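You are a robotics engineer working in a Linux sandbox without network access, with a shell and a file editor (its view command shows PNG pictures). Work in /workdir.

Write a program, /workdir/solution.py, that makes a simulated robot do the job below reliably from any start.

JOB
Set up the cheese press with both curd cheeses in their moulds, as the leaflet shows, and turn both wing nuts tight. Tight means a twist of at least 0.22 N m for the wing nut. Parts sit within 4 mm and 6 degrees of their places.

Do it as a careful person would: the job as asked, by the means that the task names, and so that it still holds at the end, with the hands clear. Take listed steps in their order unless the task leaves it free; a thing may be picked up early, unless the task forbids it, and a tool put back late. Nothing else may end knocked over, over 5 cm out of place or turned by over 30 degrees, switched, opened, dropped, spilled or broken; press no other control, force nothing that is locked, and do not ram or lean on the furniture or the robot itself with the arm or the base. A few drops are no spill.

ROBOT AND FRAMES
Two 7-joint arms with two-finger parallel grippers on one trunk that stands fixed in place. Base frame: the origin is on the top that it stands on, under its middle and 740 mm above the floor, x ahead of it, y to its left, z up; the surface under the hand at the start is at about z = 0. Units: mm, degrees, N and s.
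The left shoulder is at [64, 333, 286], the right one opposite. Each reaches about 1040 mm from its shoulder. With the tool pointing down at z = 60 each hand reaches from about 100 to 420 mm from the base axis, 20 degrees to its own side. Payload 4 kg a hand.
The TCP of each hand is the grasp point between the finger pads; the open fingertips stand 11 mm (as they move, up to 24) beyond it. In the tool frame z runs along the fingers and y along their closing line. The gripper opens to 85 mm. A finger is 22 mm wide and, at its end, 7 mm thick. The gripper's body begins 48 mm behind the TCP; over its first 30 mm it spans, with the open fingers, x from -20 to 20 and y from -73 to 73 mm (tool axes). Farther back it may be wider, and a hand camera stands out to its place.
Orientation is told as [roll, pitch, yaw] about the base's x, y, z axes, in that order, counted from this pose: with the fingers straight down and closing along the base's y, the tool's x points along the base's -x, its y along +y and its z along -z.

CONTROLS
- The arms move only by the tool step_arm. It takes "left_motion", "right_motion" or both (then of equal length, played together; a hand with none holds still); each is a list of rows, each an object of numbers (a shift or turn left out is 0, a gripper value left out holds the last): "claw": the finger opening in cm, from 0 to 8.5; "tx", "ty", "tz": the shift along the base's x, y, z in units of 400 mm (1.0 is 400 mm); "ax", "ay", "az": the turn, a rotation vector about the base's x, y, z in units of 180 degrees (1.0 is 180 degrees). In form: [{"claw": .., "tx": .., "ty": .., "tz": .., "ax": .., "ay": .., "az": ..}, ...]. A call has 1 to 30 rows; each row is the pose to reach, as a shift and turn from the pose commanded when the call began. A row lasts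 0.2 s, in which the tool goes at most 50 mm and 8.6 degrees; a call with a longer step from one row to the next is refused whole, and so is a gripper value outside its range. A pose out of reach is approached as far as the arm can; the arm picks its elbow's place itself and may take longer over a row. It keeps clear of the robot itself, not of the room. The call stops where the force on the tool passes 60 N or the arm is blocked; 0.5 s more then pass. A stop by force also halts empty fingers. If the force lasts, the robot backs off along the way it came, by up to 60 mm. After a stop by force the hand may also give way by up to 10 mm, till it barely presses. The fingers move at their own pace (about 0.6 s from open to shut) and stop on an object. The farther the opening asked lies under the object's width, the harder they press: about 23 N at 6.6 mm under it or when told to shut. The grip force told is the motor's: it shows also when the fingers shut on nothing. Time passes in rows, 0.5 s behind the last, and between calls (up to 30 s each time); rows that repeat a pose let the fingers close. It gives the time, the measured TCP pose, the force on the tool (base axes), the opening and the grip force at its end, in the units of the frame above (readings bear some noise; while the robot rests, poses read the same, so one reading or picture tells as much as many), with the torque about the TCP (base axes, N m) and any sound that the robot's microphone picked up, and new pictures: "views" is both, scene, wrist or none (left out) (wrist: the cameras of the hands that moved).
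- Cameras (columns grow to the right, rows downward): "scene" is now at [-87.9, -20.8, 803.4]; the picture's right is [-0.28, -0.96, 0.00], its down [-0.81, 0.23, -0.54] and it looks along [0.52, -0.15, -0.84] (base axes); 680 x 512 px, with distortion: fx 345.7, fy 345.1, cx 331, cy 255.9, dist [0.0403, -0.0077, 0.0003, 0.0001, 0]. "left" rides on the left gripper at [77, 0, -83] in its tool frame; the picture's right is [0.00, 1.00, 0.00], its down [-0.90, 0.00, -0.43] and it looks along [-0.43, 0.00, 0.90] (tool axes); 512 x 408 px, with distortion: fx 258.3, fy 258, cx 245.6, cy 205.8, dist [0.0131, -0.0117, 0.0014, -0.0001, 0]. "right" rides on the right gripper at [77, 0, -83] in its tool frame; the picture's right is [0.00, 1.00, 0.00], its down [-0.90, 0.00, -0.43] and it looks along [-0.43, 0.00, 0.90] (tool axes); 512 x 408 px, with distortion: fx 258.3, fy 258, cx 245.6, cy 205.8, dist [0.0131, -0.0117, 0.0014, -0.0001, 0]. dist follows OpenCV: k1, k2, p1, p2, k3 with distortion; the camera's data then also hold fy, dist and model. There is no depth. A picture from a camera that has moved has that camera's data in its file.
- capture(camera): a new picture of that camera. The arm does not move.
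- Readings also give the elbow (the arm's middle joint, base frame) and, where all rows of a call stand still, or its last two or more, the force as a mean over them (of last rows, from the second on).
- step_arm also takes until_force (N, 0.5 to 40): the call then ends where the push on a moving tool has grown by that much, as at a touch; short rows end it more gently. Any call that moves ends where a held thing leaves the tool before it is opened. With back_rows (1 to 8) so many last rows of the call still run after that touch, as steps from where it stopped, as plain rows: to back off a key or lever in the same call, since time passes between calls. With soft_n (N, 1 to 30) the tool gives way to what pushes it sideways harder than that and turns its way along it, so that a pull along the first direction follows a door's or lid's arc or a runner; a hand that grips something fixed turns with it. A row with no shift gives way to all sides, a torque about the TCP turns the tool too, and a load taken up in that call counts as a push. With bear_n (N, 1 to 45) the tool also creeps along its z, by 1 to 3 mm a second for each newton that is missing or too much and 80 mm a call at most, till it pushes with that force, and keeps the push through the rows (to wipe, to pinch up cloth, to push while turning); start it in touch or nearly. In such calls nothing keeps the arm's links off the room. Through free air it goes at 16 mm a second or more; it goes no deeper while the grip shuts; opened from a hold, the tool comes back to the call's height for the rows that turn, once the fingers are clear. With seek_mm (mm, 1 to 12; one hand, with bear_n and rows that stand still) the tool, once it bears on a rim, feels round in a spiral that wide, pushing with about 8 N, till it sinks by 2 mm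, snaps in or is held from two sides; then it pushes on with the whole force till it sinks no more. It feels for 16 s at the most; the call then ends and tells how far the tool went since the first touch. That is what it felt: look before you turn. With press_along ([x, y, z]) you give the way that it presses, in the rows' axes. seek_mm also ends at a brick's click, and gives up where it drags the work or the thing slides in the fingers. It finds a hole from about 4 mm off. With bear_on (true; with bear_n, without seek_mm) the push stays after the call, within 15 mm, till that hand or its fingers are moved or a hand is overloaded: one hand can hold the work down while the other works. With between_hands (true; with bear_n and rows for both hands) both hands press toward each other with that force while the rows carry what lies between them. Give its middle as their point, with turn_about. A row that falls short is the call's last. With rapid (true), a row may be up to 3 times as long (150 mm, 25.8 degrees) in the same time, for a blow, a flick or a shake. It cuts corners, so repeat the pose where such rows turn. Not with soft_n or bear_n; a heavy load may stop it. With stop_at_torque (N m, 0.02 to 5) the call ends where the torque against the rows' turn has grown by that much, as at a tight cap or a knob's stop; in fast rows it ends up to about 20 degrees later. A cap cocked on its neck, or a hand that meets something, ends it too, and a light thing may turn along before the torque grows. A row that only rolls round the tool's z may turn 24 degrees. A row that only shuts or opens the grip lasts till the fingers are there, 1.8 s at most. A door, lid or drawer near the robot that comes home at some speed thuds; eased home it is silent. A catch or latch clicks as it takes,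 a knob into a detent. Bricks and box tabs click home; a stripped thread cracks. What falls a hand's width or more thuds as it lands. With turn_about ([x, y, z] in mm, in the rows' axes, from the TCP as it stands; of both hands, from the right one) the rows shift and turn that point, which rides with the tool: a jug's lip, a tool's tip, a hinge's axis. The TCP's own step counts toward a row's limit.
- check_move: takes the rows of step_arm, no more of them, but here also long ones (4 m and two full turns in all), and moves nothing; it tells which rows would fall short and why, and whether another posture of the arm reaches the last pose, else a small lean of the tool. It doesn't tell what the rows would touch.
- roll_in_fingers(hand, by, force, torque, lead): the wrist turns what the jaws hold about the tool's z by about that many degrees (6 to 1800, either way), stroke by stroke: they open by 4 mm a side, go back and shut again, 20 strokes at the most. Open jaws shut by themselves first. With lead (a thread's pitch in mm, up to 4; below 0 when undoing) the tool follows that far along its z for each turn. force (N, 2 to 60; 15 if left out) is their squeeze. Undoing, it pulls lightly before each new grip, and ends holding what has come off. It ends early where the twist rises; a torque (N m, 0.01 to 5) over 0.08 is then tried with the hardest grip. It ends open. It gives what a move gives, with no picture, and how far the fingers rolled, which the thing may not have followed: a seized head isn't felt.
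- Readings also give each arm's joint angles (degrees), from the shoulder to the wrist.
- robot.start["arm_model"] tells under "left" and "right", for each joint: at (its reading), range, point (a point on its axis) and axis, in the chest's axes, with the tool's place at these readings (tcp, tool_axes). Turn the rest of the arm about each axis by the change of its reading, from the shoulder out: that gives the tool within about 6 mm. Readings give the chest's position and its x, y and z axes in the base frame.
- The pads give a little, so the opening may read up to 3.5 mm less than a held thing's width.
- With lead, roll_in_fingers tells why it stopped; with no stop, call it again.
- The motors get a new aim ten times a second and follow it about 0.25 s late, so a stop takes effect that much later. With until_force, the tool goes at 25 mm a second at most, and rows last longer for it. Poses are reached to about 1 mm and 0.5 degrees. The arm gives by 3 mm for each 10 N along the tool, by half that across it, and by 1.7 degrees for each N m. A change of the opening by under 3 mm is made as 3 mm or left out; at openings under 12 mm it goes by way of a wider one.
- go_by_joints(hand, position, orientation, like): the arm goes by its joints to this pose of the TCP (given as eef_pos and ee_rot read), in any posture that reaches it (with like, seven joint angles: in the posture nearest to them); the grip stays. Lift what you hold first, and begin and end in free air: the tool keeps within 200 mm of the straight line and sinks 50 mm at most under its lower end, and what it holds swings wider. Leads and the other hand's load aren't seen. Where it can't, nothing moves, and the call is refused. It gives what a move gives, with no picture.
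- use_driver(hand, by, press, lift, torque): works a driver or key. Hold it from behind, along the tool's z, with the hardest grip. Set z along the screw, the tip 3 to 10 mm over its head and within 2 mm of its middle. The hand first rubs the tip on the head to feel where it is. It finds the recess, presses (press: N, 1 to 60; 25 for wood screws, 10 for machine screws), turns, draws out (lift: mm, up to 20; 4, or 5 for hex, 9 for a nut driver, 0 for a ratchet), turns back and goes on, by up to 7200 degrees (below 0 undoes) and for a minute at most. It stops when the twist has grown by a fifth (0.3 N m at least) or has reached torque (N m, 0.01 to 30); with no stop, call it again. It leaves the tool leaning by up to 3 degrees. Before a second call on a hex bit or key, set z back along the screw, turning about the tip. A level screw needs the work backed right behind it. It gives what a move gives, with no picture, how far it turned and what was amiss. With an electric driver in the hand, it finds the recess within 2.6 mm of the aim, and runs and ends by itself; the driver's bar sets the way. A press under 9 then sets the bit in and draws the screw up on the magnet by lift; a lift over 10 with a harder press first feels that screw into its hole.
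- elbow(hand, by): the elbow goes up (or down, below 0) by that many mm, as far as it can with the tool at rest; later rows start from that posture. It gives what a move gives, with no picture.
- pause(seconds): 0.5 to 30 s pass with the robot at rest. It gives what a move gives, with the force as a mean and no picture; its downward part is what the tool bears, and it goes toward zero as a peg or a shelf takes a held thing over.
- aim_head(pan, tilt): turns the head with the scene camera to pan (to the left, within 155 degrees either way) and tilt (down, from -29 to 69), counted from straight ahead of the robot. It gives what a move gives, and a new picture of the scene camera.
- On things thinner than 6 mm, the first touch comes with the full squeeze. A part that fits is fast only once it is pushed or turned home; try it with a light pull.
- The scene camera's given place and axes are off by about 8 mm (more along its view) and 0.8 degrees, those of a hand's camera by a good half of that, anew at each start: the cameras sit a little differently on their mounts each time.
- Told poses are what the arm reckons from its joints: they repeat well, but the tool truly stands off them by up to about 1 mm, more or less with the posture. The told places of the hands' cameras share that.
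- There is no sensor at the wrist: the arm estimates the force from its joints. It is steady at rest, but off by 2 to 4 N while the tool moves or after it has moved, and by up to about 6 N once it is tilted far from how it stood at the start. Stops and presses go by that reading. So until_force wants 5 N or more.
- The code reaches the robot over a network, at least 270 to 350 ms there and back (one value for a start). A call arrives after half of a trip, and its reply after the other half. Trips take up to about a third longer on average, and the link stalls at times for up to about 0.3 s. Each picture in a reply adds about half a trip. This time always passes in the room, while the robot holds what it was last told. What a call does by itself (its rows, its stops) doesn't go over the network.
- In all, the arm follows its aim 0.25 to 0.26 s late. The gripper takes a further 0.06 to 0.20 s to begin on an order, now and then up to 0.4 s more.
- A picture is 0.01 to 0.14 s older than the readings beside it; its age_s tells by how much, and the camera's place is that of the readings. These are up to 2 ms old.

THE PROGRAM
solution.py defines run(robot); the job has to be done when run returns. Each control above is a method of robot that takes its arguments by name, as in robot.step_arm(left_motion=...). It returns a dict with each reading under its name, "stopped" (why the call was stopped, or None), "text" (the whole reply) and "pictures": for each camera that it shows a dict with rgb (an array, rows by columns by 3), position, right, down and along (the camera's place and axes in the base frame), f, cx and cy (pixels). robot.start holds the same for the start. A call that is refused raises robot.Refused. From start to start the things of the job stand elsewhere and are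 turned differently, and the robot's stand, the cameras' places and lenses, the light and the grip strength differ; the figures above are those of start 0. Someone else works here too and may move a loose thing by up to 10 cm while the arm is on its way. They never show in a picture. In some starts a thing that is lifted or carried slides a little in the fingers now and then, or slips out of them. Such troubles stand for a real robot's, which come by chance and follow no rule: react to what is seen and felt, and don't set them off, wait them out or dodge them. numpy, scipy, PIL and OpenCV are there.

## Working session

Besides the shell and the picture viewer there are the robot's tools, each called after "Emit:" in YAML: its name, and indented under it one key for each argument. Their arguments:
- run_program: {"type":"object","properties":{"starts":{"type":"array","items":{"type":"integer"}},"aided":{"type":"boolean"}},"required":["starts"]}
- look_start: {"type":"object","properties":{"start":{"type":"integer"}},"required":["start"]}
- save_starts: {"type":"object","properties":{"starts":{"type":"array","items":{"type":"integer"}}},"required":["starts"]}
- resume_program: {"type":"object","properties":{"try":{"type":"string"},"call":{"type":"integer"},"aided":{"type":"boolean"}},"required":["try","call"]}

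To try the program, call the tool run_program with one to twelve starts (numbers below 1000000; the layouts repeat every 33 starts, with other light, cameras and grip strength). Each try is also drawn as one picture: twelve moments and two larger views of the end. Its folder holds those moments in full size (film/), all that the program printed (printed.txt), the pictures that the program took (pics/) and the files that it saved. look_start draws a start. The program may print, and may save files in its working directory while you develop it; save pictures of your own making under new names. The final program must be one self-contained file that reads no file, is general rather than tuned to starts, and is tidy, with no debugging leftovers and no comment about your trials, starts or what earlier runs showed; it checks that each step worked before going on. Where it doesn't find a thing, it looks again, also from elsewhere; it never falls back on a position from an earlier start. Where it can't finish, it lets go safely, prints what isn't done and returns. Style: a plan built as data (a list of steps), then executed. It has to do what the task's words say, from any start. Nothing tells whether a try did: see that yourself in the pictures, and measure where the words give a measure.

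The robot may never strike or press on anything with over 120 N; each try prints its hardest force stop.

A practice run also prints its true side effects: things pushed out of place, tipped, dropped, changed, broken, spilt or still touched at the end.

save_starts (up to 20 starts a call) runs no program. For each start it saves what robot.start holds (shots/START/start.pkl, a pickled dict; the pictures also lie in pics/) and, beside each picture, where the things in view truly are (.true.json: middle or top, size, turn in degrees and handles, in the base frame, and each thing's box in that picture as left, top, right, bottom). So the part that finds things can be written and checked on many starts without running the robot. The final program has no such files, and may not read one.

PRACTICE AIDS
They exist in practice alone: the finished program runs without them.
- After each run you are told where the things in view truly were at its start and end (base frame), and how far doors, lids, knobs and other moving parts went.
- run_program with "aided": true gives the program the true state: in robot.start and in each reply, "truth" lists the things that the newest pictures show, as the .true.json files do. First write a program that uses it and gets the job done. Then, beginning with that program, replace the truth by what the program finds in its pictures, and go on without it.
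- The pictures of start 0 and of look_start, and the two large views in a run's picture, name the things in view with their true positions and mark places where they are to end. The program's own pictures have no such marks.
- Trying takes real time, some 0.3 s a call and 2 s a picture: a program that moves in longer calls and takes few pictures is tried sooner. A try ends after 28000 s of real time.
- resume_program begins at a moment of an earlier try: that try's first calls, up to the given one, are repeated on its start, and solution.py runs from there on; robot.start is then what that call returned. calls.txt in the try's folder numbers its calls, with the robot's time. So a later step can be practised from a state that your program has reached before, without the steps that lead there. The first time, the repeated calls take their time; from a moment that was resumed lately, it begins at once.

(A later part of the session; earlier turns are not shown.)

```bash
cd /workdir; cat src/d_arm.py src/e_motion.py
```

```text
# ------------------------------------------------------------------ the robot's body

HANDS = ("left", "right")
DOWN = np.diag([-1.0, 1.0, -1.0, 1.0])
WIDE_OPEN = 85.0
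CAMERA = shift(77, 0, -83) @ turn(y=-25.49) @ turn(z=90)
MAST = [disc(50, 0, 80), block((-100, 87), (-27, 27), (78, 104)), disc(25, 100, 122, -75),
        rod((0, 0, 100), (-165, 0, 770), 24), disc(110, 720, 900, -150)]


def other(hand):
    return HANDS[hand == "left"]


def tip_reach(opening):
    """How far the fingertips stand beyond the grasp point; they swing on 57 mm links."""
    return np.sqrt(57.15 ** 2 - (opening / 2 - 6) ** 2) - 33.0


@lru_cache(maxsize=256)
def hand_solids(opening):
    """Fingers, linkage, body and cameras in the tool frame."""
    tip, gap = tip_reach(opening), opening / 2
    solids = [block((-16, 16), (-28, 28), (-75, -48)), block((-20, 20), (-42, 42), (-102, -70)),
              disc(39, -205, -100), block((-59, -30), (-19, 19), (-123, -83)),
              block((62, 100), (-16, 16), (-118, -84)), block((35, 82), (-48, 48), (-176, -138))]
    for s in SIDES:
        knuckle = (0, s * (gap + 24), tip - 46)
        solids += [block((-11, 11), (s * gap, s * (gap + 7)), (tip - 6, tip)),
                   block((-11, 11), (s * gap, s * (gap + 13)), (tip - 40, tip - 6)),
                   block((-16, 16), (s * (gap + 1), s * (gap + 30)), (tip - 54, tip - 41))]
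        for start, end, half in (((0, s * (55 + 0.08 * opening), -66 - 0.3 * opening), knuckle, (15, 8)),
                                 ((0, s * 13, -78), (0, s * (gap + 8), tip - 48), (19.5, 7))):
            solids.append(Solid((*half, length(np.subtract(end, start)) / 2), along(start, end)))
    return solids


@lru_cache(maxsize=256)
def hand_skin(opening):
    return np.vstack([solid.skin(11 if solid.place[2, 3] > -40 else 19) for solid in hand_solids(opening)])


class Arm:
    """The kinematics of one arm; joint angles and poses come in batches."""

    LINK_RADII = np.array([52.0] * 6 + [47.0] * 6 + [43.0] * 3)

    def __init__(self, model, chest):
        self.limits = np.array(model["range"], float)
        self.rest = np.array(model["at"], float)
        self.points = carry(chest, np.array(model["point"], float))
        self.axes = unit(np.array(model["axis"], float) @ chest[:3, :3].T)
        self.tool = shift(*model["tcp"])
        self.tool[:3, :3] = Rotation.from_matrix(np.transpose(model["tool_axes"])).as_matrix()
        self.tool = chest @ self.tool
        tool, points, axes = (value[0] for value in self.chain(np.zeros((1, 7))))
        self.signs = np.sign([axis[1 if joint % 2 else 2] for joint, axis in enumerate(axes)])
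        self.upright = tool[:3, :3]
        self.shoulder = np.r_[points[0, :2], points[1, 2]]
        self.upper, self.fore, self.wrist = np.diff([*points[[1, 3, 5], 2], tool[2, 3]])
        self.refused = np.empty((0, 7))
        self.column = [disc(52, 0, 200, *self.shoulder[:2]), disc(58, 200, 340, *self.shoulder[:2])]

    def chain(self, joints):
        """Tool poses, and a point on and the direction of each joint's axis."""
        angles = np.radians(joints - self.rest)
        spin, offset = np.tile(np.eye(3), (len(joints), 1, 1)), np.zeros((len(joints), 3))
        points, axes = [], []
        for angle, point, axis in zip(angles.T, self.points, self.axes):
            points.append(spin @ point + offset)
            axes.append(spin @ axis)
            spin = spin @ Rotation.from_rotvec(angle[:, None] * axis).as_matrix()
            offset = points[-1] - spin @ point
        moves = np.tile(np.eye(4), (len(joints), 1, 1))
        moves[:, :3, :3], moves[:, :3, 3] = spin, offset
        return moves @ self.tool, np.stack(points, 1), np.stack(axes, 1)

    def pose(self, joints):
        return self.chain(np.array([joints], float))[0][0]

    def settle(self, joints, poses, rounds, keep_elbow=False):
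        """The nearest joint angles that give the poses, and how far they miss."""
        for _ in range(rounds):
            tools, points, axes = self.chain(joints)
            spins = Rotation.from_matrix(poses[:, :3, :3] @ tools[:, :3, :3].transpose(0, 2, 1))
            miss = np.c_[poses[:, :3, 3] - tools[:, :3, 3], 200 * spins.as_rotvec()]
            rates = np.concatenate([np.cross(axes, tools[:, None, :3, 3] - points), 200 * axes], 2)
            if keep_elbow:
                rates[:, 2] = 0
            push = np.linalg.solve(rates.transpose(0, 2, 1) @ rates + 25 * np.eye(6), miss[..., None])
            joints = joints + np.clip(np.degrees(rates @ push)[..., 0], -20, 20)
        return joints, length(miss)

    def solve(self, poses, swivel=0.0):
        """Joint angles with the elbow up, and their room to the limits (negative: out of reach)."""
        wrists = poses[:, :3, 3] - self.wrist * poses[:, :3, 2] - self.shoulder
        cosine = (length(wrists) ** 2 - self.upper ** 2 - self.fore ** 2) / (2 * self.upper * self.fore)
        bend = np.arccos(np.clip(cosine, -0.9, 0.995))
        roll = np.full(len(poses), np.radians(swivel))
        ahead, aside = self.fore * np.sin(bend) * np.cos(roll), self.fore * np.sin(bend) * np.sin(roll)
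        up = self.upper + self.fore * np.cos(bend)
        lift = np.arccos(np.clip(wrists[:, 2] / np.hypot(ahead, up), -1, 1)) - np.arctan2(ahead, up)
        swing = np.arctan2(wrists[:, 1], wrists[:, 0]) - np.arctan2(aside, ahead * np.cos(lift) + up * np.sin(lift))
        forearm = Rotation.from_euler("ZYZ", np.c_[swing, lift, roll]) * Rotation.from_euler("y", bend[:, None])
        rest = forearm.inv().as_matrix() @ poses[:, :3, :3] @ self.upright.T
        side = np.where(rest[:, 0, 2] < 0, -1, 1)
        wrist = np.c_[np.arctan2(side * rest[:, 1, 2], side * rest[:, 0, 2]),
                      side * np.arccos(np.clip(rest[:, 2, 2], -1, 1)),
                      np.arctan2(side * rest[:, 2, 1], -side * rest[:, 2, 0])]
        joints = np.degrees(np.c_[swing, lift, roll, bend, wrist]) * self.signs
        joints, miss = self.settle(joints, poses, 6, keep_elbow=True)
        joints = (joints + 180) % 360 - 180
        return joints, np.where(miss < 0.5, self.room(joints), -1.0)

    def room(self, joints):
        """Degrees left to the nearest joint limit; a stretched elbow counts as one."""
        spare = np.minimum(joints - self.limits[:, 0], self.limits[:, 1] - joints)
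        spare[..., 3] = np.minimum(spare[..., 3], joints[..., 3] - 18)
        return spare.min(-1)

    def follow(self, joints, poses):
        """The joint angles through which the arm goes along the poses."""
        track = [np.array([joints], float)]
        for pose in poses:
            reached, miss = self.settle(track[-1], pose[None], 3)
            if miss[0] > 1.5:
                return None
            track.append(reached)
        return np.vstack(track[1:])

    def spheres(self, joints):
        """Tool poses, and the centres of spheres that cover upper arm, forearm and wrist."""
        tools, points, _ = self.chain(joints)
        flange = tools[:, :3, 3] - 215 * tools[:, :3, 2]
        links = ((points[:, 1], points[:, 3], np.linspace(0.3, 1, 6)),
                 (points[:, 3], points[:, 5], np.linspace(0.16, 1, 6)),
                 (points[:, 5], flange, np.linspace(0.33, 1, 3)))
        return tools, np.stack([a + (b - a) * part for a, b, parts in links for part in parts], 1)

    def links(self, joints):
        """The arm at these joint angles as solids, without the hand."""
        tool, points, _ = (value[0] for value in self.chain(np.array([joints], float)))
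        ends = [points[1], points[3], points[5], tool[:3, 3] - 215 * tool[:3, 2]]
        return [rod(a - 40 * unit(b - a), b + 40 * unit(b - a), radius)
                for a, b, radius in zip(ends, ends[1:], (54, 48, 43))]


# ------------------------------------------------------------------ planning and moving

LOOSE_TOP = 45.0
TABLE = block((-2000, 2000), (-2000, 2000), (-50, 0))
FOLDS = ((-5, 0, 100, 0, 85), (-25, 0, 95, 0, 110), (5, 0, 60, 0, 112))    # joints 2 to 6 of an arm that is drawn in


@dataclass
class Lane:
    """A way for the tool, with the posture at its first pose."""
    cost: float
    index: int
    joints: np.ndarray
    tools: np.ndarray


class Space:
    """What one arm has to keep clear of."""

    def __init__(self, arm, things, body):
        self.arm, self.things, self.body = arm, things, body

    def refused(self, joints):
        """Whether these postures are close to one that the robot would not go to."""
        return (np.abs(joints[:, None] - self.arm.refused).max(2) < 12).any(1)

    def hand_gap(self, tools, opening, load=None):
        """Clearance of the hand, and of the points of its load, at each tool pose."""
        skin = hand_skin(round(opening))
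        if load is not None:
            skin = np.vstack([skin, load])
        points = skin @ tools[:, :3, :3].transpose(0, 2, 1) + tools[:, None, :3, 3]
        radii = np.where(skin[:, 2] < -15, 4.0, 0.0)
        return np.minimum(clearance(points, radii, self.things),
                          clearance(points, radii + 3, self.body + self.arm.column))

    def arm_gap(self, joints):
        """Clearance of the arm's links, also between the hand and the upper arm."""
        tools, centres = self.arm.spheres(joints)
        radii = Arm.LINK_RADII
        hand = np.stack([tools[:, :3, 3] - back * tools[:, :3, 2] for back in (0, 70, 140)], 1)
        return np.min([clearance(centres, radii + 6, self.things + self.body),
                       clearance(centres[:, 8:], radii[8:] + 6, self.arm.column),
                       length(hand[:, :, None] - centres[:, None, :6]).min((1, 2)) - 115,
                       (centres[..., 2] - radii).min(1)], 0)

    def gap(self, joints, opening, load=None):
        tools = self.arm.chain(joints)[0]
        lowest = tools[:, 2, 3] - 26
        if load is not None:
            lowest = np.minimum(lowest, (tools[:, 2, :3] @ load.T).min(1) + tools[:, 2, 3])
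        return np.min([self.hand_gap(tools, opening, load), self.arm_gap(joints), lowest - LOOSE_TOP], 0)

    def lanes(self, tools, opening, near, least=1.5):
        """The usable ones of several straight ways (ways, poses, 4, 4), the best first."""
        count, stops = tools.shape[:2]
        found = []
        for swivel in (0, 25, -25, 50, -50):
            joints, room = self.arm.solve(tools.reshape(-1, 4, 4), swivel)
            joints, room = joints.reshape(count, stops, 7), room.reshape(count, stops).min(1)
            steady = np.abs(np.diff(joints, axis=1)).max((1, 2), initial=0) < 50
            for index in np.flatnonzero((room > 3) & steady & ~self.refused(joints[:, 0])):
                hand_gap, arm_gap = self.hand_gap(tools[index], opening).min(), self.arm_gap(joints[index]).min()
                if hand_gap > least and arm_gap > 4:
                    cost = (4 * np.exp(-hand_gap / 7) + 3 * np.exp(-arm_gap / 15) + 3 * np.exp(-room[index] / 10)
                            + abs(swivel) / 80 + np.abs(joints[index, 0] - near).max() / 300)
                    found.append(Lane(cost, index, joints[index, 0], tools[index]))
            if found and min(lane.cost for lane in found) < 1.5:
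                break
        return sorted(found, key=lambda lane: lane.cost)

    def raised(self, joints, height, nearest, farthest):
        """The posture with the tool at least that high and the wrist within a ring round the shoulder."""
        pose = self.arm.pose(joints)
        pose[2, 3] = max(pose[2, 3], height)
        wrist = pose[:3, 3] - self.arm.wrist * pose[:3, 2] - self.arm.shoulder
        farthest = min(farthest, np.sqrt(max(680 ** 2 - wrist[2] ** 2, nearest ** 2)))
        radius = length(wrist[:2])
        pose[:2, 3] += wrist[:2] * (np.clip(radius, nearest, farthest) / radius - 1)
        reached, miss = self.arm.settle(joints[None], pose[None], 10, keep_elbow=True)
        return reached[0] if miss[0] < 1 and self.arm.room(reached)[0] > 1 else None

    def vias(self, start, goal):
        """Sets of postures to go by: raised and folded ones first, then more and more scattered ones."""
        marks = (start, (start + goal) / 2, goal)
        vias = [self.raised(joints, height, *ring) for joints, height, ring
                in product(marks, (0, 130, 210, 270, 350), ((250, 700), (300, 360), (450, 700), (560, 700)))]
        vias += [np.r_[joints[0], self.arm.signs[1:6] * fold, joints[6]] for joints, fold in product(marks, FOLDS)]
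        yield np.unique(np.round([via for via in vias if via is not None], 1), axis=0)
        for count in (90, 240):
            joints = np.repeat(marks, count // 3, 0)
            changes = np.random.default_rng(count).uniform((-200, -200, 0, 0, 0, -40), (200, 200, 220, 0, 0, 40), (count, 6))
            poses = np.array([nudged(pose, change) for pose, change in zip(self.arm.chain(joints)[0], changes)])
            joints, miss = self.arm.settle(joints, poses, 10, keep_elbow=True)
            yield joints[(miss < 1) & (self.arm.room(joints) > 1)]

    def route(self, start, goal, opening, load=None):
        """The shortest clear chain of postures from start to goal, or None."""
        nodes = np.array([start, goal])
        blocked = [(0, 1)] if self.refused(nodes)[1] else []
        ends = self.gap(nodes, opening, load).min()
        margin = min(16.0, 0.7 * ends, ends - 2)

        @lru_cache(maxsize=None)
        def clear(leg):
            return all(self.gap(between(*nodes[list(leg)], spacing), opening, load).min() >= margin for spacing in (9, 1.2))

        for vias in self.vias(start, goal):
            nodes = np.vstack([nodes, vias[(self.gap(vias, opening, load) >= margin) & ~self.refused(vias)]])
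            steps = np.abs(nodes[:, None] - nodes)
            efforts = steps.max(2) + 0.3 * steps[..., :4].sum(2) + 15
            while True:
                efforts[tuple(np.reshape(blocked, (-1, 2)).T.astype(int))] = np.inf
                onward, chain = dijkstra(efforts, indices=1, return_predecessors=True)[1], [0]
                if onward[0] < 0:
                    break
                while chain[-1] != 1:
                    chain.append(onward[chain[-1]])
                leg = next((leg for leg in zip(chain, chain[1:]) if not clear(leg)), None)
                if leg is None:
                    return nodes[chain[1:]]
                blocked += [leg, leg[::-1]]
        return None


def between(start, goal, spacing):
    """Postures on the straight way through joint space; the wrist's joints may step wider."""
    span = np.max(np.abs(goal - start) * [1, 1, 1, 1, 0.6, 0.6, 0.25])
    return np.linspace(start, goal, int(span / spacing) + 2)[1:]


def line(start, end, shift_step, turn_step=8.0):
    """Evenly spaced poses from behind start up to end."""
    change = difference(start, end)
    count = int(np.ceil(max(length(change[:3]) / shift_step, length(change[3:]) / turn_step, 1e-6)))
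    return [nudged(start, change * (step + 1) / count) for step in range(count)]


class Body:
    """The robot's controls in terms of poses, with its latest readings.

    The told place of a hand's camera lies a little off the commanded pose, by an amount that
    changes with the posture; poses are kept in the camera's reckoning, in which things are measured.
    """

    def __init__(self, robot):
        self.robot, self.readings = robot, dict(robot.start)
        chest = shift(*robot.start["chest position"])
        chest[:3, :3] = np.transpose(robot.start["chest axes"])
        self.arms = {hand: Arm(robot.start["arm_model"][hand], chest) for hand in HANDS}
        self.mounts = {hand: np.eye(4) for hand in HANDS}
        self.offsets = {hand: np.eye(4) for hand in HANDS}
        self.looked_from = np.eye(4)
        self.commanded = {hand: self.reading(hand) for hand in HANDS}

    def call(self, control, **arguments):
        reply = getattr(self.robot, control)(**arguments)
        self.readings.update(reply)
        return reply

    def reading(self, hand):
        pose = shift(*self.readings[hand + "_eef_pos"])
        pose[:3, :3] = Rotation.from_euler("xyz", self.readings[hand + "_ee_rot"], degrees=True).as_matrix()
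        return pose @ DOWN

    def pose(self, hand):
        return self.offsets[hand] @ self.reading(hand)

    def aim(self, hand):
        return self.offsets[hand] @ self.commanded[hand]

    def joints(self, hand):
        return np.array(self.readings[hand + "_joint angles"], float)

    def opening(self, hand):
        return float(np.clip(self.readings[hand + "_width"], 0, WIDE_OPEN))

    def squeeze(self, hand):
        return self.readings[hand + "_grasp_force"]

    def force(self, hand):
        return np.array(self.readings[hand + "_ft_force"], float)

    def twist(self, hand):
        """The torque against a clockwise turn of a hand that points down."""
        return self.readings[hand + "_moment"][2]

    def solids(self, hand, joints=None):
        arm, joints = self.arms[hand], self.joints(hand) if joints is None else joints
        pose = arm.pose(joints)
        return arm.column + arm.links(joints) + [solid.moved(pose) for solid in hand_solids(round(self.opening(hand)))]

    def overview(self):
        view = View(self.call("capture", camera="scene")["pictures"]["scene"])
        view.screens = self.solids("left") + self.solids("right") + MAST[:3]
        return view

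    def look(self, hand):
        view = View(self.call("capture", camera=hand)["pictures"][hand], self.mounts[hand])
        view.tool = view.told @ inverse(CAMERA)
        share = 0.6 if length(difference(self.looked_from, view.tool)) < 70 else 1.0
        self.offsets[hand][:3, 3] += share * (view.tool - self.aim(hand))[:3, 3]
        self.looked_from = view.tool
        fingers = [solid for solid in hand_solids(round(self.opening(hand))) if solid.place[0, 3] < 30]
        view.screens = [solid.moved(view.tool) for solid in fingers] + self.solids(other(hand)) + MAST
        return view

    def play(self, hand, poses, openings=None, **options):
        """One call through the poses; a guarded one returns why it was stopped, if it was."""
        start, scale = self.aim(hand), np.repeat([400, 180], 3)
        rows = [dict(zip(("tx", "ty", "tz", "ax", "ay", "az"), (difference(start, pose) / scale).tolist()))
                for pose in poses]
        for row, opening in zip(rows, openings or ()):
            row["claw"] = float(opening) / 10
        stopped = self.call("step_arm", **{hand + "_motion": rows}, **options)["stopped"]
        reached = poses[-1]
        if "bear_n" in options:
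            reached = self.pose(hand)
        elif stopped:
            passed = [start] + [pose for a, b in zip([start, *poses], poses) for pose in line(a, b, 0.2, 0.3)]
            reached = min(passed, key=lambda pose: length(difference(pose, self.pose(hand))))
        self.commanded[hand] = inverse(self.offsets[hand]) @ reached
        if stopped and not options:
            raise Trouble(f"the {hand} arm was stopped: {stopped}")
        return stopped

    def glide(self, hand, *targets, step=30.0, opening=None, **options):
        """Take the tool along straight lines through the targets, by `step` a row on each."""
        poses = [self.aim(hand)]
        for target, stride in zip(targets, np.broadcast_to(step, len(targets))):
            poses += line(poses[-1], target, stride)
        for row in range(1, len(poses), 30):
            stopped = self.play(hand, poses[row:row + 30], None if opening is None else [opening], **options)
            if stopped:
                return stopped
        return None

    def set_fingers(self, hand, opening):
        self.play(hand, [self.aim(hand)] * 3, [opening])

    def swing(self, hand, joints, splits=2):
        """Go straight through joint space; a way that the robot refuses is tried in halves."""
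        pose = self.arms[hand].pose(joints)
        angles = Rotation.from_matrix((pose @ DOWN)[:3, :3]).as_euler("xyz", degrees=True)
        try:
            stopped = self.call("go_by_joints", hand=hand, position=pose[:3, 3].tolist(),
                                orientation=angles.tolist(), like=joints.tolist())["stopped"]
        except self.robot.Refused:
            if not splits:
                raise
            self.swing(hand, (self.joints(hand) + joints) / 2, splits - 1)
            self.swing(hand, joints, splits - 1)
            return
        self.commanded[hand] = self.reading(hand) if stopped else pose
        if stopped:
            raise Trouble(f"the {hand} arm was stopped: {stopped}")
```

```bash
cd /workdir; cat src/c_vision.py src/c_x_fallen.py
```

```text
# ------------------------------------------------------------------ measuring in pictures

class View:
    """A picture, the place of its camera, and the solids of the robot that may screen things."""

    def __init__(self, picture, mount=np.eye(4), screens=()):
        self.told = shift(*picture["position"])
        self.told[:3, :3] = Rotation.from_matrix(
            np.transpose([picture["right"], picture["down"], picture["along"]])).as_matrix()
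        self.pose, self.screens = self.told @ mount, list(screens)
        self.focal, self.centre = np.array([picture["f"], picture["fy"]]), np.array([picture["cx"], picture["cy"]])
        self.distortion = np.array(picture["dist"], float)
        self.rgb = cv2.GaussianBlur(np.asarray(picture["rgb"], np.float32), (0, 0), 0.6)

    @property
    def eye(self):
        return self.pose[:3, 3]

    def project(self, points, pose=None):
        """Pixels of points; those far outside the picture go to a place where nothing is sampled."""
        local = carry(inverse(self.pose) if pose is None else pose, points)
        x, y = np.moveaxis(local[..., :2] / np.maximum(local[..., 2:], 1e-3), -1, 0)
        k1, k2, p1, p2, k3 = self.distortion
        square = x * x + y * y
        swell = 1 + square * (k1 + square * (k2 + square * k3))
        pixels = np.stack([x * swell + 2 * p1 * x * y + p2 * (square + 2 * x * x),
                           y * swell + 2 * p2 * x * y + p1 * (square + 2 * y * y)], -1)
        return np.where(square[..., None] < 2.8, pixels * self.focal + self.centre, -99.0)

    def frames(self, pixels, margin=3):
        return ((pixels > margin) & (pixels < np.array(self.rgb.shape[1::-1]) - 1 - margin)).all(-1)

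    def shows(self, points, solids=()):
        """Whether the points lie in the picture with nothing known in front of them."""
        return self.frames(self.project(points)) & ~self.hidden(points, [*self.screens, *solids])

    def hidden(self, points, solids):
        hidden = np.zeros(len(points), bool)
        if solids and len(points):
            middle = points.mean(0)
            centres = np.array([solid.place[:3, 3] for solid in solids])
            way = np.linspace(self.eye, middle, 30)
            slack = length(centres[:, None] - way).min(1) - length(points - middle).max() - length(way[1] - way[0])
            for solid, spare in zip(solids, slack):
                if spare < solid.girth:
                    hidden |= solid.hides(points, self.eye)
        return hidden

    @staticmethod
    def sample(image, pixels):
        spots = pixels.reshape(-1, 2).astype(np.float32)
        sheet = np.resize(spots, (len(spots) // 1024 + 1, 1024, 2))
        values = cv2.remap(image, sheet, None, cv2.INTER_LINEAR).reshape(-1, *image.shape[2:])
        return values[:len(spots)].reshape(*pixels.shape[:-1], *image.shape[2:])

    @cached_property
    def faint(self):
        """For each pixel, the slope below which an edge is lost in the grain."""
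        grey = self.rgb.mean(2)
        grain = np.median(np.abs(cv2.Sobel(self.rgb, -1, 1, 0) / 8))
        return 0.6 + 2.2 * grain + 0.012 * cv2.blur(grey, (7, 7))

    @cached_property
    def ridges(self):
        """The direction of the edges as a doubled angle, of length one where they are clear."""
        across, down = (cv2.Sobel(self.rgb, -1, *order) / 8 for order in ((1, 0), (0, 1)))
        xx, yy, xy = (cv2.GaussianBlur(part.mean(2), (0, 0), 0.6) for part in (across ** 2, down ** 2, across * down))
        return np.dstack([xx - yy, 2 * xy]) / (xx + yy + (1.5 * self.faint) ** 2)[..., None]

    def clear_of(self, solids):
        """For each pixel, whether it is well clear of these solids and of the robot."""
        rows, columns = self.rgb.shape[:2]
        pixels = np.mgrid[2:rows:4, 2:columns:4][::-1].transpose(1, 2, 0)
        rays = np.c_[((pixels - self.centre) / self.focal).reshape(-1, 2), np.ones(pixels[..., 0].size)]
        rays /= 1 + self.distortion[0] * np.sum(rays[:, :2] ** 2, 1)[:, None] * (1, 1, 0)
        hidden = self.hidden(carry(self.pose, 1500 * rays), self.screens + solids).reshape(pixels.shape[:2])
        return cv2.resize(ndimage.binary_dilation(hidden, iterations=2).astype(np.float32), (columns, rows)) < 0.5

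    def discount(self, things):
        """Play down the edges that known things account for; gives for each pixel whether it is clear of them."""
        marks = np.zeros(self.rgb.shape[:2], np.uint8)
        for thing in things:
            outline = Outline(self, thing, [near for near in things if near is not thing])
            cv2.polylines(marks, np.round(self.project(carry(thing.pose, outline.strokes))).astype(np.int32), False, 1, 3)
        self.ridges = self.ridges * np.where(marks, 0.3, 1).astype(np.float32)[..., None]
        return marks == 0

    def balance(self, ground, solids=()):
        """Take colours against that of the table, which most of the given points show."""
        shown = ground[self.shows(ground, solids)]
        table = np.median(self.sample(self.rgb, self.project(shown)) if len(shown) > 20 else self.rgb.reshape(-1, 3), 0)
        red, green, blue = np.moveaxis((self.rgb + 2) / (table + 2), -1, 0)
        mean = (red + green + blue) / 3
        self.hues = np.dstack([np.log(mean), (red - green) / mean, (green - blue) / mean])

    def likeness(self, kind):
        """For each pixel, from 0 to 1, how much it looks like that kind of thing."""
        colour = LOOKS[kind].colour
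        if colour is None:
            grey = length(cv2.GaussianBlur(self.hues[..., 1:], (0, 0), 2)) < 0.15
            return cv2.GaussianBlur(length(self.ridges) ** 2 * grey, (0, 0), 1.5)
        leeway = 0.055 + 0.22 * length(np.array(colour[1:]))
        spread = np.array([0.4 if leeway > 0.08 else 0.3, leeway, leeway])
        return np.exp(-0.5 * length((self.hues - (np.log(colour[0]), *colour[1:])) / spread) ** 2)


class Outline:
    """The edges of a thing that a view should show."""

    def __init__(self, view, thing, others=()):
        self.view, self.thing = view, thing
        strokes = edges_of(thing.kind, carry(inverse(thing.pose), view.eye))
        middles = carry(thing.pose, strokes.mean(1))
        facing = ~view.hidden(middles, thing.solids)
        self.strokes = strokes[facing & view.shows(middles, solids_of(others))]
        self.points = self.strokes.mean(1)
        self.share = len(self.points) / max(facing.sum(), 1)

    def trace(self, poses):
        """Pixels, normals and lengths of the strokes, with the thing at these poses."""
        ends = self.view.project(np.einsum("...ij,nkj->...nki", poses[..., :3, :3], self.strokes)
                                 + poses[..., None, None, :3, 3])
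        run = ends[..., 1, :] - ends[..., 0, :]
        return ends.mean(-2), unit(run[..., ::-1] * [1, -1]), np.minimum(length(run), 4.0)

    def match(self, poses):
        """How well the picture's edges follow the outline at each pose, up to 1."""
        pixels, normals, lengths = self.trace(poses)
        x, y = np.moveaxis(normals, -1, 0)
        agreement = np.sum(self.view.sample(self.view.ridges, pixels) * np.stack([x * x - y * y, 2 * x * y], -1), -1)
        return np.sum(agreement * lengths, -1) / (lengths.sum(-1) + 10)

    def snap(self, pose, reach):
        """For each stroke the likeliest edge within reach: its pixel, the normal and a weight."""
        pixels, normals, lengths = self.trace(pose)
        offsets = np.arange(-reach - 1.0, reach + 1.01, 0.5)
        tangents = normals[:, ::-1] * [1, -1]
        spots = pixels[:, None] + offsets[:, None] * normals[:, None]
        profile = np.mean([self.view.sample(self.view.rgb, spots + side * tangents[:, None]) for side in (-1, 0, 1)], 0)
        slope = length(profile[:, 2:] - profile[:, :-2]) / np.sqrt(3)
        before, middle, after = slope[:, :-2], slope[:, 1:-1], slope[:, 2:]
        clear = middle ** 2 / (middle ** 2 + (1.5 * self.view.sample(self.view.faint, pixels)[:, None] + 1e-3) ** 2)
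        merit = np.where((middle >= before) & (middle > after), clear * middle ** 0.3, 0)
        best = np.argmax(merit * np.exp(-(offsets[2:-2] / reach) ** 2 * 1.5), 1)
        pick = np.arange(len(best)), best
        bend = np.minimum(before[pick] + after[pick] - 2 * middle[pick], -1e-6)
        found = offsets[2:-2][best] + np.clip(0.25 * (before[pick] - after[pick]) / bend, -0.25, 0.25)
        return pixels + found[:, None] * normals, normals, (merit[pick] > 0) * clear[pick] * np.sqrt(lengths / 4)


def adjust(outlines, place, spread, reaches=(3.0, 2.0, 1.5)):
    """The change, expected within `spread`, that lays outlines on the edges of their pictures.

    `place(change)` gives for each outline the poses of its camera and of its thing.
    """
    spread = np.array(spread, float)
    change = np.zeros(len(spread))

    def misses(change):
        return np.concatenate([
            np.sum((outline.view.project(outline.points, inverse(camera) @ pose) - pixels) * normals, 1)
            for outline, (camera, pose), (pixels, normals, _) in zip(outlines, place(change), edges)])

    for reach in reaches:
        edges = [outline.snap(outline.view.pose @ inverse(camera) @ pose, reach)
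                 for outline, (camera, pose) in zip(outlines, place(change))]
        trust = np.concatenate([weights for _, _, weights in edges]) ** 2
        miss = misses(change)
        rates = np.transpose([(misses(change + 0.01 * step) - miss) / 0.01 for step in np.eye(len(spread))])
        step = np.zeros(len(spread))
        for _ in range(8):
            weights = trust / (1 + ((miss + rates @ step) / (0.25 * reach)) ** 2) ** 2
            step = -np.linalg.solve(rates.T * weights @ rates + np.diag(0.5 / spread ** 2),
                                    rates.T * weights @ miss + 0.5 * change / spread ** 2)
        change = change + step
    return change


def spread_out(pose, reach, step, turns=(0,)):
    """Poses on a level grid round the given one."""
    steps = np.arange(-(reach // step), reach // step + 0.5) * step
    poses = np.array([nudged(pose, np.array([0, 0, 0, 0, 0, angle])) for angle in turns])
    poses = np.repeat(poses[:, None], len(steps) ** 2, 1)
    poses[..., :2, 3] += np.array(list(product(steps, steps)))
    return poses.reshape(-1, 4, 4)


def refine(view, things, others, spread, frame=None, reaches=(3.0, 2.0, 1.5)):
    """The common move that lays things on their edges; its spread is told in the axes of `frame`."""
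    frame = things[0].pose if frame is None else frame
    outlines = [Outline(view, thing, [near for near in (*things, *others) if near is not thing]) for thing in things]

    def move(change):
        return frame @ nudged(np.eye(4), change) @ inverse(frame)

    def place(change):
        return [(view.pose, move(change) @ thing.pose) for thing in things]

    return move(adjust(outlines, place, spread, reaches))


def fit(view, kind, guesses, others, reach, twist=3.0):
    """How well a thing's outline can follow the picture near one of the guesses, and its pose then."""
    def spun(pose):
        return kind not in ROUND or lean_of(pose) > 45

    def best_near(guess):
        turns = np.linspace(-twist, twist, 5) if spun(guess) else [0]
        return best_of(guess, spread_out(guess, reach, max(reach / 9, 1), turns))

    def best_of(guess, poses):
        matches = Outline(view, Thing(kind, guess), others).match(poses)
        pose = poses[matches.argmax()]
        return matches.max() - unsupported(Thing(kind, pose), others), pose

    def polished(pose):
        spread = (3, 3, 1.5, 4, 4, 0.01) if 5 < lean_of(pose) < 45 else (3, 3, 0.3, 0.01, 0.01, 3 if spun(pose) else 0.01)
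        return refine(view, [Thing(kind, pose)], others, spread, shift(*pose[:3, 3])) @ pose

    poses = [polished(pose) for _, pose in sorted(map(best_near, guesses), key=first, reverse=True)[:3]]
    if kind in BARS:
        poses.append(polished(best_of(poses[0], poses[0] @ [shift(x) for x in np.arange(-100, 101, 1.25)])[1]))
    pose = max((best_of(pose, pose[None]) for pose in poses), key=first)[1]
    return Outline(view, Thing(kind, pose), others).match(pose), pose


def attitudes(thing, eye):
    """The poses that a thing may have which looks from the eye to be about where it is."""
    poses = [np.eye(4)]
    if thing.kind == "wing nut":
        poses += [turn(z=yaw) for yaw in range(30, 180, 30)]
    if thing.kind == "cheese":
        poses += [shift(z=height_of("board"))] + [resting("cheese", turn(z=yaw) @ turn(x=17)) for yaw in range(0, 360, 30)]
    sight_line, yaw = centre_of(thing) - eye, 0 if thing.kind in ROUND else yaw_of(thing.pose)
    return [flat(*(eye + sight_line * (height - eye[2]) / sight_line[2])[:2], yaw) @ pose
            for pose in poses for height in [centre_of(Thing(thing.kind, pose))[2]]]


def probes(kind):
    """Points that lie on the face of a thing, and points that lie round it."""
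    long, wide, height = LOOKS[kind].face
    margin = 5 + wide / 20
    if not long:
        return [ring(radius, height)[:, 0][::max(1, int(radius / 9))] for radius in (0.33 * wide, 0.5 * wide + 12)]
    frame = LEAFLET_FACE @ shift(y=wide / 2) if kind == "leaflet" else shift(z=height)
    rims = [border(long + grow, wide + grow, 0)[:, 0] for grow in (-2 * margin, 2 * margin)]
    return [carry(frame, rim[::len(rim) // 24]) for rim in rims]


def spot(view, kind, area, clear, demand=1.0, count=6):
    """The places at which the clear part of a picture suggests such a thing, with how strongly it does."""
    long, wide, height = LOOKS[kind].face
    places = area.grid(2.5 + np.sqrt(max(long, wide) * wide) / 18)
    places = places[view.frames(view.project(places + (0, 0, height)))]
    if not len(places):
        return []
    sheet = np.dstack([view.likeness(kind) * clear, clear]).astype(np.float32)
    turns, rims = np.arange(-180, 1, 6) if long else [0], probes(kind)
    means = np.array([[view.sample(sheet, view.project(places[:, None] + carry(turn(z=yaw), rim))).mean(1)
                       for rim in rims] for yaw in turns])
    likeness, share = means[..., 0] / (means[..., 1] + 0.05), means[..., 1]
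    scores = (likeness[:, 0] - likeness[:, 1]) * (share[:, 0] > 0.45) * (share[:, 1] > 0.3)
    if kind == "leaflet":
        scores *= [unit(view.eye - places)[:, :2] @ turn(z=yaw)[:2, 1] < -0.35 for yaw in turns]
    best, spots = scores.max(0), []
    while best.max() > demand * LOOKS[kind].hint and len(spots) < count:
        index = best.argmax()
        spots.append((best[index], flat(*places[index, :2], turns[scores[:, index].argmax()])))
        best[length(places - places[index]) < 15 + 0.15 * max(long, 4 * wide)] = 0
    return spots


def judged(view, kind, pose, match):
    """A thing as a picture shows it; from afar, a strip of floor can pass for the board."""
    distance = length(pose[:3, 3] - view.eye)
    return Thing(kind, pose, distance, match > LOOKS[kind].match + 0.13 and (kind != "board" or distance < 300))


def find(view, kinds, known, area):
    """The things of these kinds that a picture shows in an area, besides the known ones; the plain ones first."""
    found = []
    for group in ([kind for kind in group if kind in kinds] for group in SEARCH_ORDER):
        others = trusted(known + found)
        cover = solids_of(thing for thing in others if thing.sure and (thing.kind != "board" or "wooden bar" in group))
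        clear, fits = view.clear_of(cover) if group else None, []
        for kind in group:
            for _, place in spot(view, kind, area, clear):
                reach, twist = 9 + LOOKS[kind].face[1] / 12, 12 if kind == "wing nut" else 5
                match, pose = fit(view, kind, attitudes(Thing(kind, place), view.eye), others, reach, twist)
                fits.append((match, judged(view, kind, pose, match)))
        for match, thing in sorted(fits, key=first, reverse=True):
            share = Outline(view, thing, others).share
            trace("    candidate", thing.kind, thing.pose[:3, 3], match, share)
            rivals = [near for near in known + found if (near.sure or near in found) and thing.overlaps(near)]
            if (match > LOOKS[thing.kind].match and share > (0.5 if thing.kind == "leaflet" else 0.7)
                    and not any(near.sure or not thing.sure for near in rivals)):
                found = [near for near in found if near not in rivals] + [thing]
    return found


def is_printed(view, leaflet):
    """Whether what was taken for the leaflet is full of drawings, which a corner of the table is not."""
    points = carry(leaflet.pose, Area(LEAFLET_FACE, (-190, 191), (20, 290)).grid(20))
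    return length(view.sample(view.ridges, view.project(points[view.shows(points)]))).mean() > 0.25


def find_mount(views, seen):
    """How a camera sits off its told place, from the poses of the base as several views gave them.

    Returns that, the base's true pose, and how well each view then shows it.
    """
    start = flat(*seen[-1][:2, 3], yaw_of(seen[-1]))
    marks = np.array(list(product((-100, 100), (-50, 50), (20, 100))), float)

    def place(change):
        mount, base = nudged(np.eye(4), change[:6]), nudged(start, np.r_[change[6:8], 0, 0, 0, change[8]])
        return [(view.told @ mount, base) for view in views]

    def misses(change):
        return np.concatenate([(carry(inverse(camera) @ base, marks) - carry(inverse(view.pose) @ pose, marks)).ravel()
                               for (camera, base), view, pose in zip(place(change), views, seen)] + [0.1 * change[:6]])

    change = least_squares(misses, np.zeros(9), loss="soft_l1").x
    for _ in range(3):
        for view, (camera, base) in zip(views, place(change)):
            view.pose = camera
        outlines = [Outline(view, Thing("base", base)) for view in views]
        change = change + adjust(outlines, lambda more: place(change + more), (5, 5, 5, 1, 1, 0.1, 5, 5, 2))
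    base = place(change)[0][1]
    return nudged(np.eye(4), change[:6]), base, [outline.match(base) for outline in outlines]


# ------------------------------------------------------------------ finding a part that has fallen

class FallenFit:
    """The search for a part that may lie in any attitude, in one or more pictures, near a guessed place."""

    def __init__(self, views, guess, others, reach):
        self.views, self.guess, self.reach = views, guess, reach
        self.kind, self.middle = guess.kind, shift(z=height_of(guess.kind) / 2)
        self.size = length(part_skin(self.kind) - self.middle[:3, 3]).max()
        gaps = [clearance(centre_of(guess)[None, None], 0, thing.solids, 300)[0] - self.size - reach for thing in others]
        self.others, self.may_lean = [thing for thing, gap in zip(others, gaps) if gap < 60], min(gaps) < 0
        self.strokes = 0.7 * sum(map(len, EDGES[self.kind]))
        self.likeness = {view: view.likeness(self.kind).astype(np.float32) for view in views}
        self.random = np.random.default_rng(0)

    def evidence(self, outline, poses):
        """How much speaks for each pose: the edges that it accounts for, and the look of what it covers."""
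        view, skin = outline.view, part_skin(self.kind)
        inside = (0.8 * skin + 0.2 * self.middle[:3, 3])[::len(skin) // 30 + 1]
        pixels = view.project(inside @ poses[:, :3, :3].transpose(0, 2, 1) + poses[:, None, :3, 3])
        return (0.15 + (outline.match(poses) - 0.15) * (len(outline.points) / self.strokes) ** 0.5
                + 0.3 * view.sample(self.likeness[view], pixels).mean(1))

    def outlines(self, pose):
        return [Outline(view, Thing(self.kind, pose), self.others) for view in self.views]

    def lowered(self, pose):
        """The pose moved along the line of sight till it rests on the table."""
        way = (pose @ self.middle)[:3, 3] - np.mean([view.eye for view in self.views], 0)
        return shift(*-way / way[2] * carry(pose, part_skin(self.kind))[:, 2].min()) @ pose

    def aligned(self, pose):
        """The pose shifted to where the pictures, each for itself, show the part best."""
        steps = np.linspace(-self.reach, self.reach, 15)
        stiffness, pull, merits = 0.02 * np.eye(3), np.zeros(3), []
        for outline in self.outlines(pose):
            across = along(outline.view.eye, (pose @ self.middle)[:3, 3])[:3, :2]
            poses = np.repeat(pose[None], len(steps) ** 2, 0)
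            poses[:, :3, 3] += np.array(list(product(steps, steps))) @ across.T
            merit = self.evidence(outline, poses)
            stiffness += across @ across.T
            pull += (poses[merit.argmax()] - pose)[:3, 3]
            merits.append(merit.max())
        return np.mean(merits), shift(*np.linalg.solve(stiffness, pull)) @ pose

    def shaken(self, pose, free, scales):
        """The best of many small changes of a pose, for all pictures together, round by round."""
        pose = pose if free else self.lowered(pose)
        for scale in scales:
            outlines, centre = self.outlines(pose), (pose @ self.middle)[:3, 3]
            changes = self.random.normal(0, scale, (160, 7)) * (self.random.random((160, 7)) < 0.6)
            changes *= (3, 3, 5 * free, *np.multiply(min(10, 300 / self.size), (free, free, 1)), 25 * (self.kind in BARS))
            changes[0] = 0
            poses = np.tile(np.eye(4), (len(changes), 1, 1))
            poses[:, :3, :3] = Rotation.from_rotvec(changes[:, 3:6], degrees=True).as_matrix()
            poses[:, :3, 3] = centre + changes[:, :3] + changes[:, 6:] * pose[:3, 0]
            poses = poses @ shift(*-centre) @ pose
            merits = np.mean([self.evidence(outline, poses) for outline in outlines], 0)
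            pose = poses[merits.argmax()]
        if not free:
            return merits.max(), pose
        gap = clearance(carry(pose, part_skin(self.kind, 3))[None], 0, solids_of(self.others))[0]
        gap = max(abs(gap), -carry(pose, part_skin(self.kind))[:, 2].min())
        return merits.max() - 0.02 - np.clip(0.015 * (gap - 2.5), 0, 0.15 if len(self.views) > 1 else 0.04), pose

    def attitudes(self, free):
        """Poses to begin with: leaning anyhow, or lying as on a level top."""
        tumble, place = TUMBLES[self.kind], shift(*centre_of(self.guess)) @ turn(z=yaw_of(self.guess.pose))
        for tilt, slope, twist in product(*((tumble.tilts, tumble.slopes) if free else (tumble.lying, [0])), tumble.turns):
            if self.kind not in ROUND or twist == 0 or tilt % 180:
                pose = place @ turn(z=twist) @ turn(y=slope) @ turn(x=tilt) @ inverse(self.middle)
                yield pose if free else self.lowered(pose)

    def best(self):
        """How well the pictures show the part at its likeliest pose, and the part there."""
        options = []
        for free in (False, True)[:1 + self.may_lean]:
            ranked = sorted(map(self.aligned, self.attitudes(free)), key=first, reverse=True)
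            for count, scales in ((12, (1, 1, 0.6)), (4, (1, 0.6, 0.6, 0.4, 0.3, 0.2, 0.15))):
                ranked = sorted((self.shaken(pose, free, scales) for _, pose in ranked[:count]), key=first, reverse=True)
            options.append(ranked[0])
        merit, pose = max(options, key=first)
        return merit, Thing(self.kind, squared(self.kind, pose), length(pose[:3, 3] - self.views[0].eye))


def hints_of_fallen(view, kind, known, area, near):
    """Where in a picture a fallen part of this kind may lie, the likeliest first."""
    clear = view.clear_of(solids_of(thing for thing in known if thing.kind in (kind, *TUMBLES[kind].alike)))
    unexplained, hints = view.discount(known), []
    for score, place in spot(view, kind, area, clear & (unexplained | bool(LOOKS[kind].colour)), 0.5, 25):
        ray = np.linspace(view.eye, carry(place, np.array([0, 0, LOOKS[kind].face[2]])), 100)
        met = np.flatnonzero(clearance(ray[:, None], 0, solids_of(known)) < 0)
        point = ray[met[0]] - unit(ray[-1] - ray[0]) * 0.6 * height_of(kind) if len(met) else ray[-1]
        hints.append((score / (1 + length(point[:2] - near[:2]) / 120),
                      Thing(kind, flat(*point[:2], yaw_of(place), point[2] - height_of(kind) / 2))))
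    return [hint for _, hint in sorted(hints, key=first, reverse=True)]
```

```bash
cd /workdir/dev; cat load.py shim.py drops3.py ed.py; cat c31.py
```

```text
import glob,os,re
def source(): return ''.join(open(f).read() for f in sorted(glob.glob('/workdir/src/[a-y]_*.py')))
def load(quiet=True):
    import sys,importlib; name=f'sol{os.getpid()}'; sys.dont_write_bytecode=True; os.makedirs('/tmp/sols',exist_ok=True); sys.path.append('/tmp/sols')
    open(f'/tmp/sols/{name}.py','w').write(source()+'\n\ndef trace(*a): '+('pass' if quiet else 'print(*a)')+'\n')
    return importlib.import_module(name)
def build(*names):
    open('/workdir/solution.py','w').write(source()+''.join(open('/workdir/dev/'+n+'.py').read() for n in ('shim',*names)))
if __name__=='__main__':
    import sys; build(*sys.argv[1:])


import pickle,traceback
np.set_printoptions(precision=2,suppress=True,linewidth=200)
JOB=None; TRACE=open('trace.txt','w')
def trace(*a):
    print(f"{JOB.body.readings['time']:.0f}" if JOB else '',*[f'{x:.2f}' if isinstance(x,(float,np.floating)) else np.array(x) if isinstance(x,list) else x for x in a],flush=True,file=TRACE)
NAMES={'cheese press base':'base','whey tray':'tray','wooden press bar':'wooden bar','red top bar':'red bar','cheese mould':'mould','curd cheese':'cheese','wooden follower':'follower','press spring':'spring','wing nut':'wing nut','curd board':'board','cheese press leaflet':'leaflet'}
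LOG=open('log.pkl','wb'); COUNT=[0,0]
_init,_look,_call,_run,_carry=Job.__init__,Body.look,Body.call,run,carry_out
def init(self,robot):
    global JOB
    _init(self,robot); JOB=self; pickle.dump({k:v for k,v in robot.start.items() if k!='pictures'},open('start.pkl','wb'))
def call(self,control,**a):
    r=_call(self,control,**a); COUNT[1]+=1
    for l in r.get('text','').splitlines():
        if any(w in l for w in('sound','hear','thud','crack','short')): trace('TEXT',COUNT[1],l[:150])
    return r
def state():
    s=JOB.scene
    return dict(mounts=dict(JOB.body.mounts),press={k:t.pose for k,t in s.press.items()},loose=[(t.kind,t.pose,t.range,t.sure) for t in s.loose],hand=JOB.hand,commanded=dict(JOB.body.commanded),offsets={h:o.copy() for h,o in JOB.body.offsets.items()},held=JOB.held and JOB.held.kind,grasp=JOB.grasp and (JOB.grasp.grip.__dict__,JOB.grasp.pose),lost=dict(s.lost),calls=COUNT[1])
def look(self,hand):
    v=_look(self,hand); p=dict(self.readings['pictures'][hand]); p['rgb']=cv2.imencode('.jpg',p['rgb'],[cv2.IMWRITE_JPEG_QUALITY,98,cv2.IMWRITE_JPEG_SAMPLING_FACTOR,cv2.IMWRITE_JPEG_SAMPLING_FACTOR_444])[1]
    pickle.dump(dict(state(),hand=hand,pic=p,truth=self.readings.get('truth'),readings={k:x for k,x in self.readings.items() if k not in('pictures','text','truth')}),LOG); LOG.flush()
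    trace('picture',COUNT[0],'call',COUNT[1]); COUNT[0]+=1
    for t in self.readings.get('truth') or []:
        if JOB.held and NAMES[t['name']]==JOB.held.kind and length(t['centre']-v.tool[:3,3])<70: trace('  truly held',carry(inverse(v.tool),np.array(t['centre'])),t['tilt'])
    return v
def carry_out(job,step):
    trace('STEP',step.text,'call',COUNT[1]); return _carry(job,step)
def run(robot):
    try: _run(robot)
    except Exception: print(traceback.format_exc()[-400:]); trace(traceback.format_exc())
Job.__init__,Body.look,Body.call=init,look,call


STAGE={}
def fling(job,kind,side,rng,lo=0.0):
    """carry toward the press and open the fingers on the way"""
    body,hand=job.body,job.hand
    lanes=job.planner.seat_lanes(hand,kind,side,job.grasp)
    route=job.planner.space(hand,rested=False).route(body.joints(hand),lanes[0].joints,body.opening(hand),job.load())
    J=np.vstack([between(a,b,0.5) for a,b in zip([body.joints(hand),*route],route)]); P=body.arms[hand].chain(J)[0]
    cut=int(min(rng.uniform(lo,1.1),0.999)*len(P)); rows=[body.aim(hand)]; at=None
    for i,p in enumerate(P):
        d=difference(rows[-1],p)
        if length(d[:3])>30 or length(d[3:])>6.5 or i==len(P)-1:
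            rows.append(p)
            if at is None and i>=cut: at=len(rows)-2
    rows=rows[1:at+5]; rows+=[rows[-1]]*2
    while len(rows)>28:
        n=min(len(rows)-26,28); body.play(hand,rows[:n]); rows=rows[n:]; at-=n
    w=job.grasp.grip
    body.play(hand,rows,[w.asked if i<max(at,0) else w.width+8 for i in range(len(rows))])
    trace('DROP',kind,rows[min(max(at,0)+2,len(rows)-1)][:3,3],lean_of(rows[max(at,0)]))
    return rows[min(max(at,0)+2,len(rows)-1)][:3,3]

_travel,_put,_adopt=Job.travel,Job.put,Scene.adopt_stray
D=dict(now=None,done=set())
ODDS={'tray':.5,'mould':.7,'cheese':.4,'follower':.5,'wooden bar':.5,'spring':.7,'red bar':.5,'wing nut':.7}
def put(self,kind,side):
    D.setdefault('rng',np.random.default_rng(int(abs(self.body.robot.start['left_eef_pos'][0])*10)))
    if (kind,side) not in D['done']:
        D['done'].add((kind,side)); D['now']=(kind,side) if D['rng'].random()<ODDS[kind] else None
    _put(self,kind,side)
def travel(self,hand,joints):
    import sys
    if D['now'] and self.held and sys._getframe(1).f_code.co_name=='put':
        kind,side=D['now']; D['now']=None; fling(self,kind,side,D['rng']); raise Trouble('flung')
    _travel(self,hand,joints)
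def adopt(self):
    part=self.stray; T=[t for t in JOB.body.readings.get('truth') or [] if NAMES[t['name']]==part.kind]
    if T:
        t=min(T,key=lambda t:length(centre_of(part)-t['centre'])); trace('  truly',np.array(t['centre']),t['tilt'],'error',centre_of(part)-t['centre'])
    side=_adopt(self); trace('  adopted' if not self.stray else '  odd',side); return side
Scene.adopt_stray=adopt

def drill(job,kind,side):
    rng=D.setdefault('rng',np.random.default_rng(int(abs(job.body.robot.start['left_eef_pos'][0])*10)))
    if not D['now']:
        for _ in range(6):
            if not job.held: job.fetch(kind,side)
        D['now']=True; fling(job,kind,side,rng); job.recover()
    for _ in range(6):
        if job.scene.stray: job.retrieve()
    D['now']=None
_plan=make_plan
def make_plan(): return _plan()[:6]+[Step('drill '+k,drill,(k,1)) for k in ['wing nut']*6+['mould']*2+['spring']*2]
def edit(f,*pairs):
    f='/workdir/src/'+f if '/' not in f else f
    s=open(f).read()
    for a,b in pairs:
        assert s.count(a)==1,(f,a,s.count(a)); s=s.replace(a,b)
    open(f,'w').write(s)
def cut(f,a,b,new):
    f='/workdir/src/'+f if '/' not in f else f
    s=open(f).read(); assert s.count(a)==1,(a,s.count(a)); i=s.index(a); j=s.index(b,i+1) if b else len(s)
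    open(f,'w').write(s[:i]+new+s[j:])
# offline: rescue planning for random fallen poses
import sys,time; from plan import *
rng=np.random.default_rng(int(sys.argv[1]))
def tilt(p): return np.degrees(np.arccos(np.clip(p[2,2],-1,1)))
for kind,t in eval(sys.argv[2]):
    s=int(rng.integers(33)); job=mkjob(s); sc=job.scene; P=job.planner
    old=sc.loose_ones(kind)
    if not old: continue
    sc.loose.remove(old[0]); 
    while True:
        xy=old[0].pose[:2,3]+(sc.base.pose[:2,3]-old[0].pose[:2,3])*rng.random()+rng.normal(0,40,2)
        part=S.Thing(kind,S.squared(kind,S.flat(*xy,rng.uniform(0,360))@S.resting(kind,S.turn(x=t))),100)
        if 0.5<S.clearance(S.carry(part.pose,S.part_skin(kind,4))[None],0,S.solids_of(sc.things())+S.MAST)[0]<float(os.environ.get("G",99)): break
    print(s,kind,t,xy,'gap %.0f'%S.clearance(part.skin[None],0,S.solids_of(sc.things()))[0],end=' ')
    for _ in range(4):
        sc.stray=part; t0=time.time(); p=P.rescue(part)
        if p is None: print('NONE %.0fs'%(time.time()-t0),end=''); break
        g=p.grasp; lt=tilt(g.landing); lt=min(lt,180-lt) if kind in S.EITHER_WAY_UP else lt
        print(f"| {p.hand[0]} c{p.cost:.1f} w{g.grip.width:.0f} lean {S.lean_of(p.lane.tools[-1]):.0f}>{S.lean_of(g.landing@g.pose):.0f} tilt {lt:.0f} hang {S.Thing(kind,g.landing).skin[:,2].min():.1f} {time.time()-t0:.0f}s",end=' ',flush=True)
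        if lt<S.TUMBLES[kind].tipping: break
        rest=min(S.TUMBLES[kind].lying[1:],key=lambda r:abs(r-lt)); lane=P.table_lanes(p.hand,part,p.stop,g)[0]; pose=lane.tools[-1]@S.inverse(g.pose)
        z=pose[:3,2]; part=S.Thing(kind,S.squared(kind,S.flat(*p.stop[:2,3],np.degrees(np.arctan2(z[1],z[0]))+90)@S.resting(kind,S.turn(x=rest))),100)
    print(flush=True)
```

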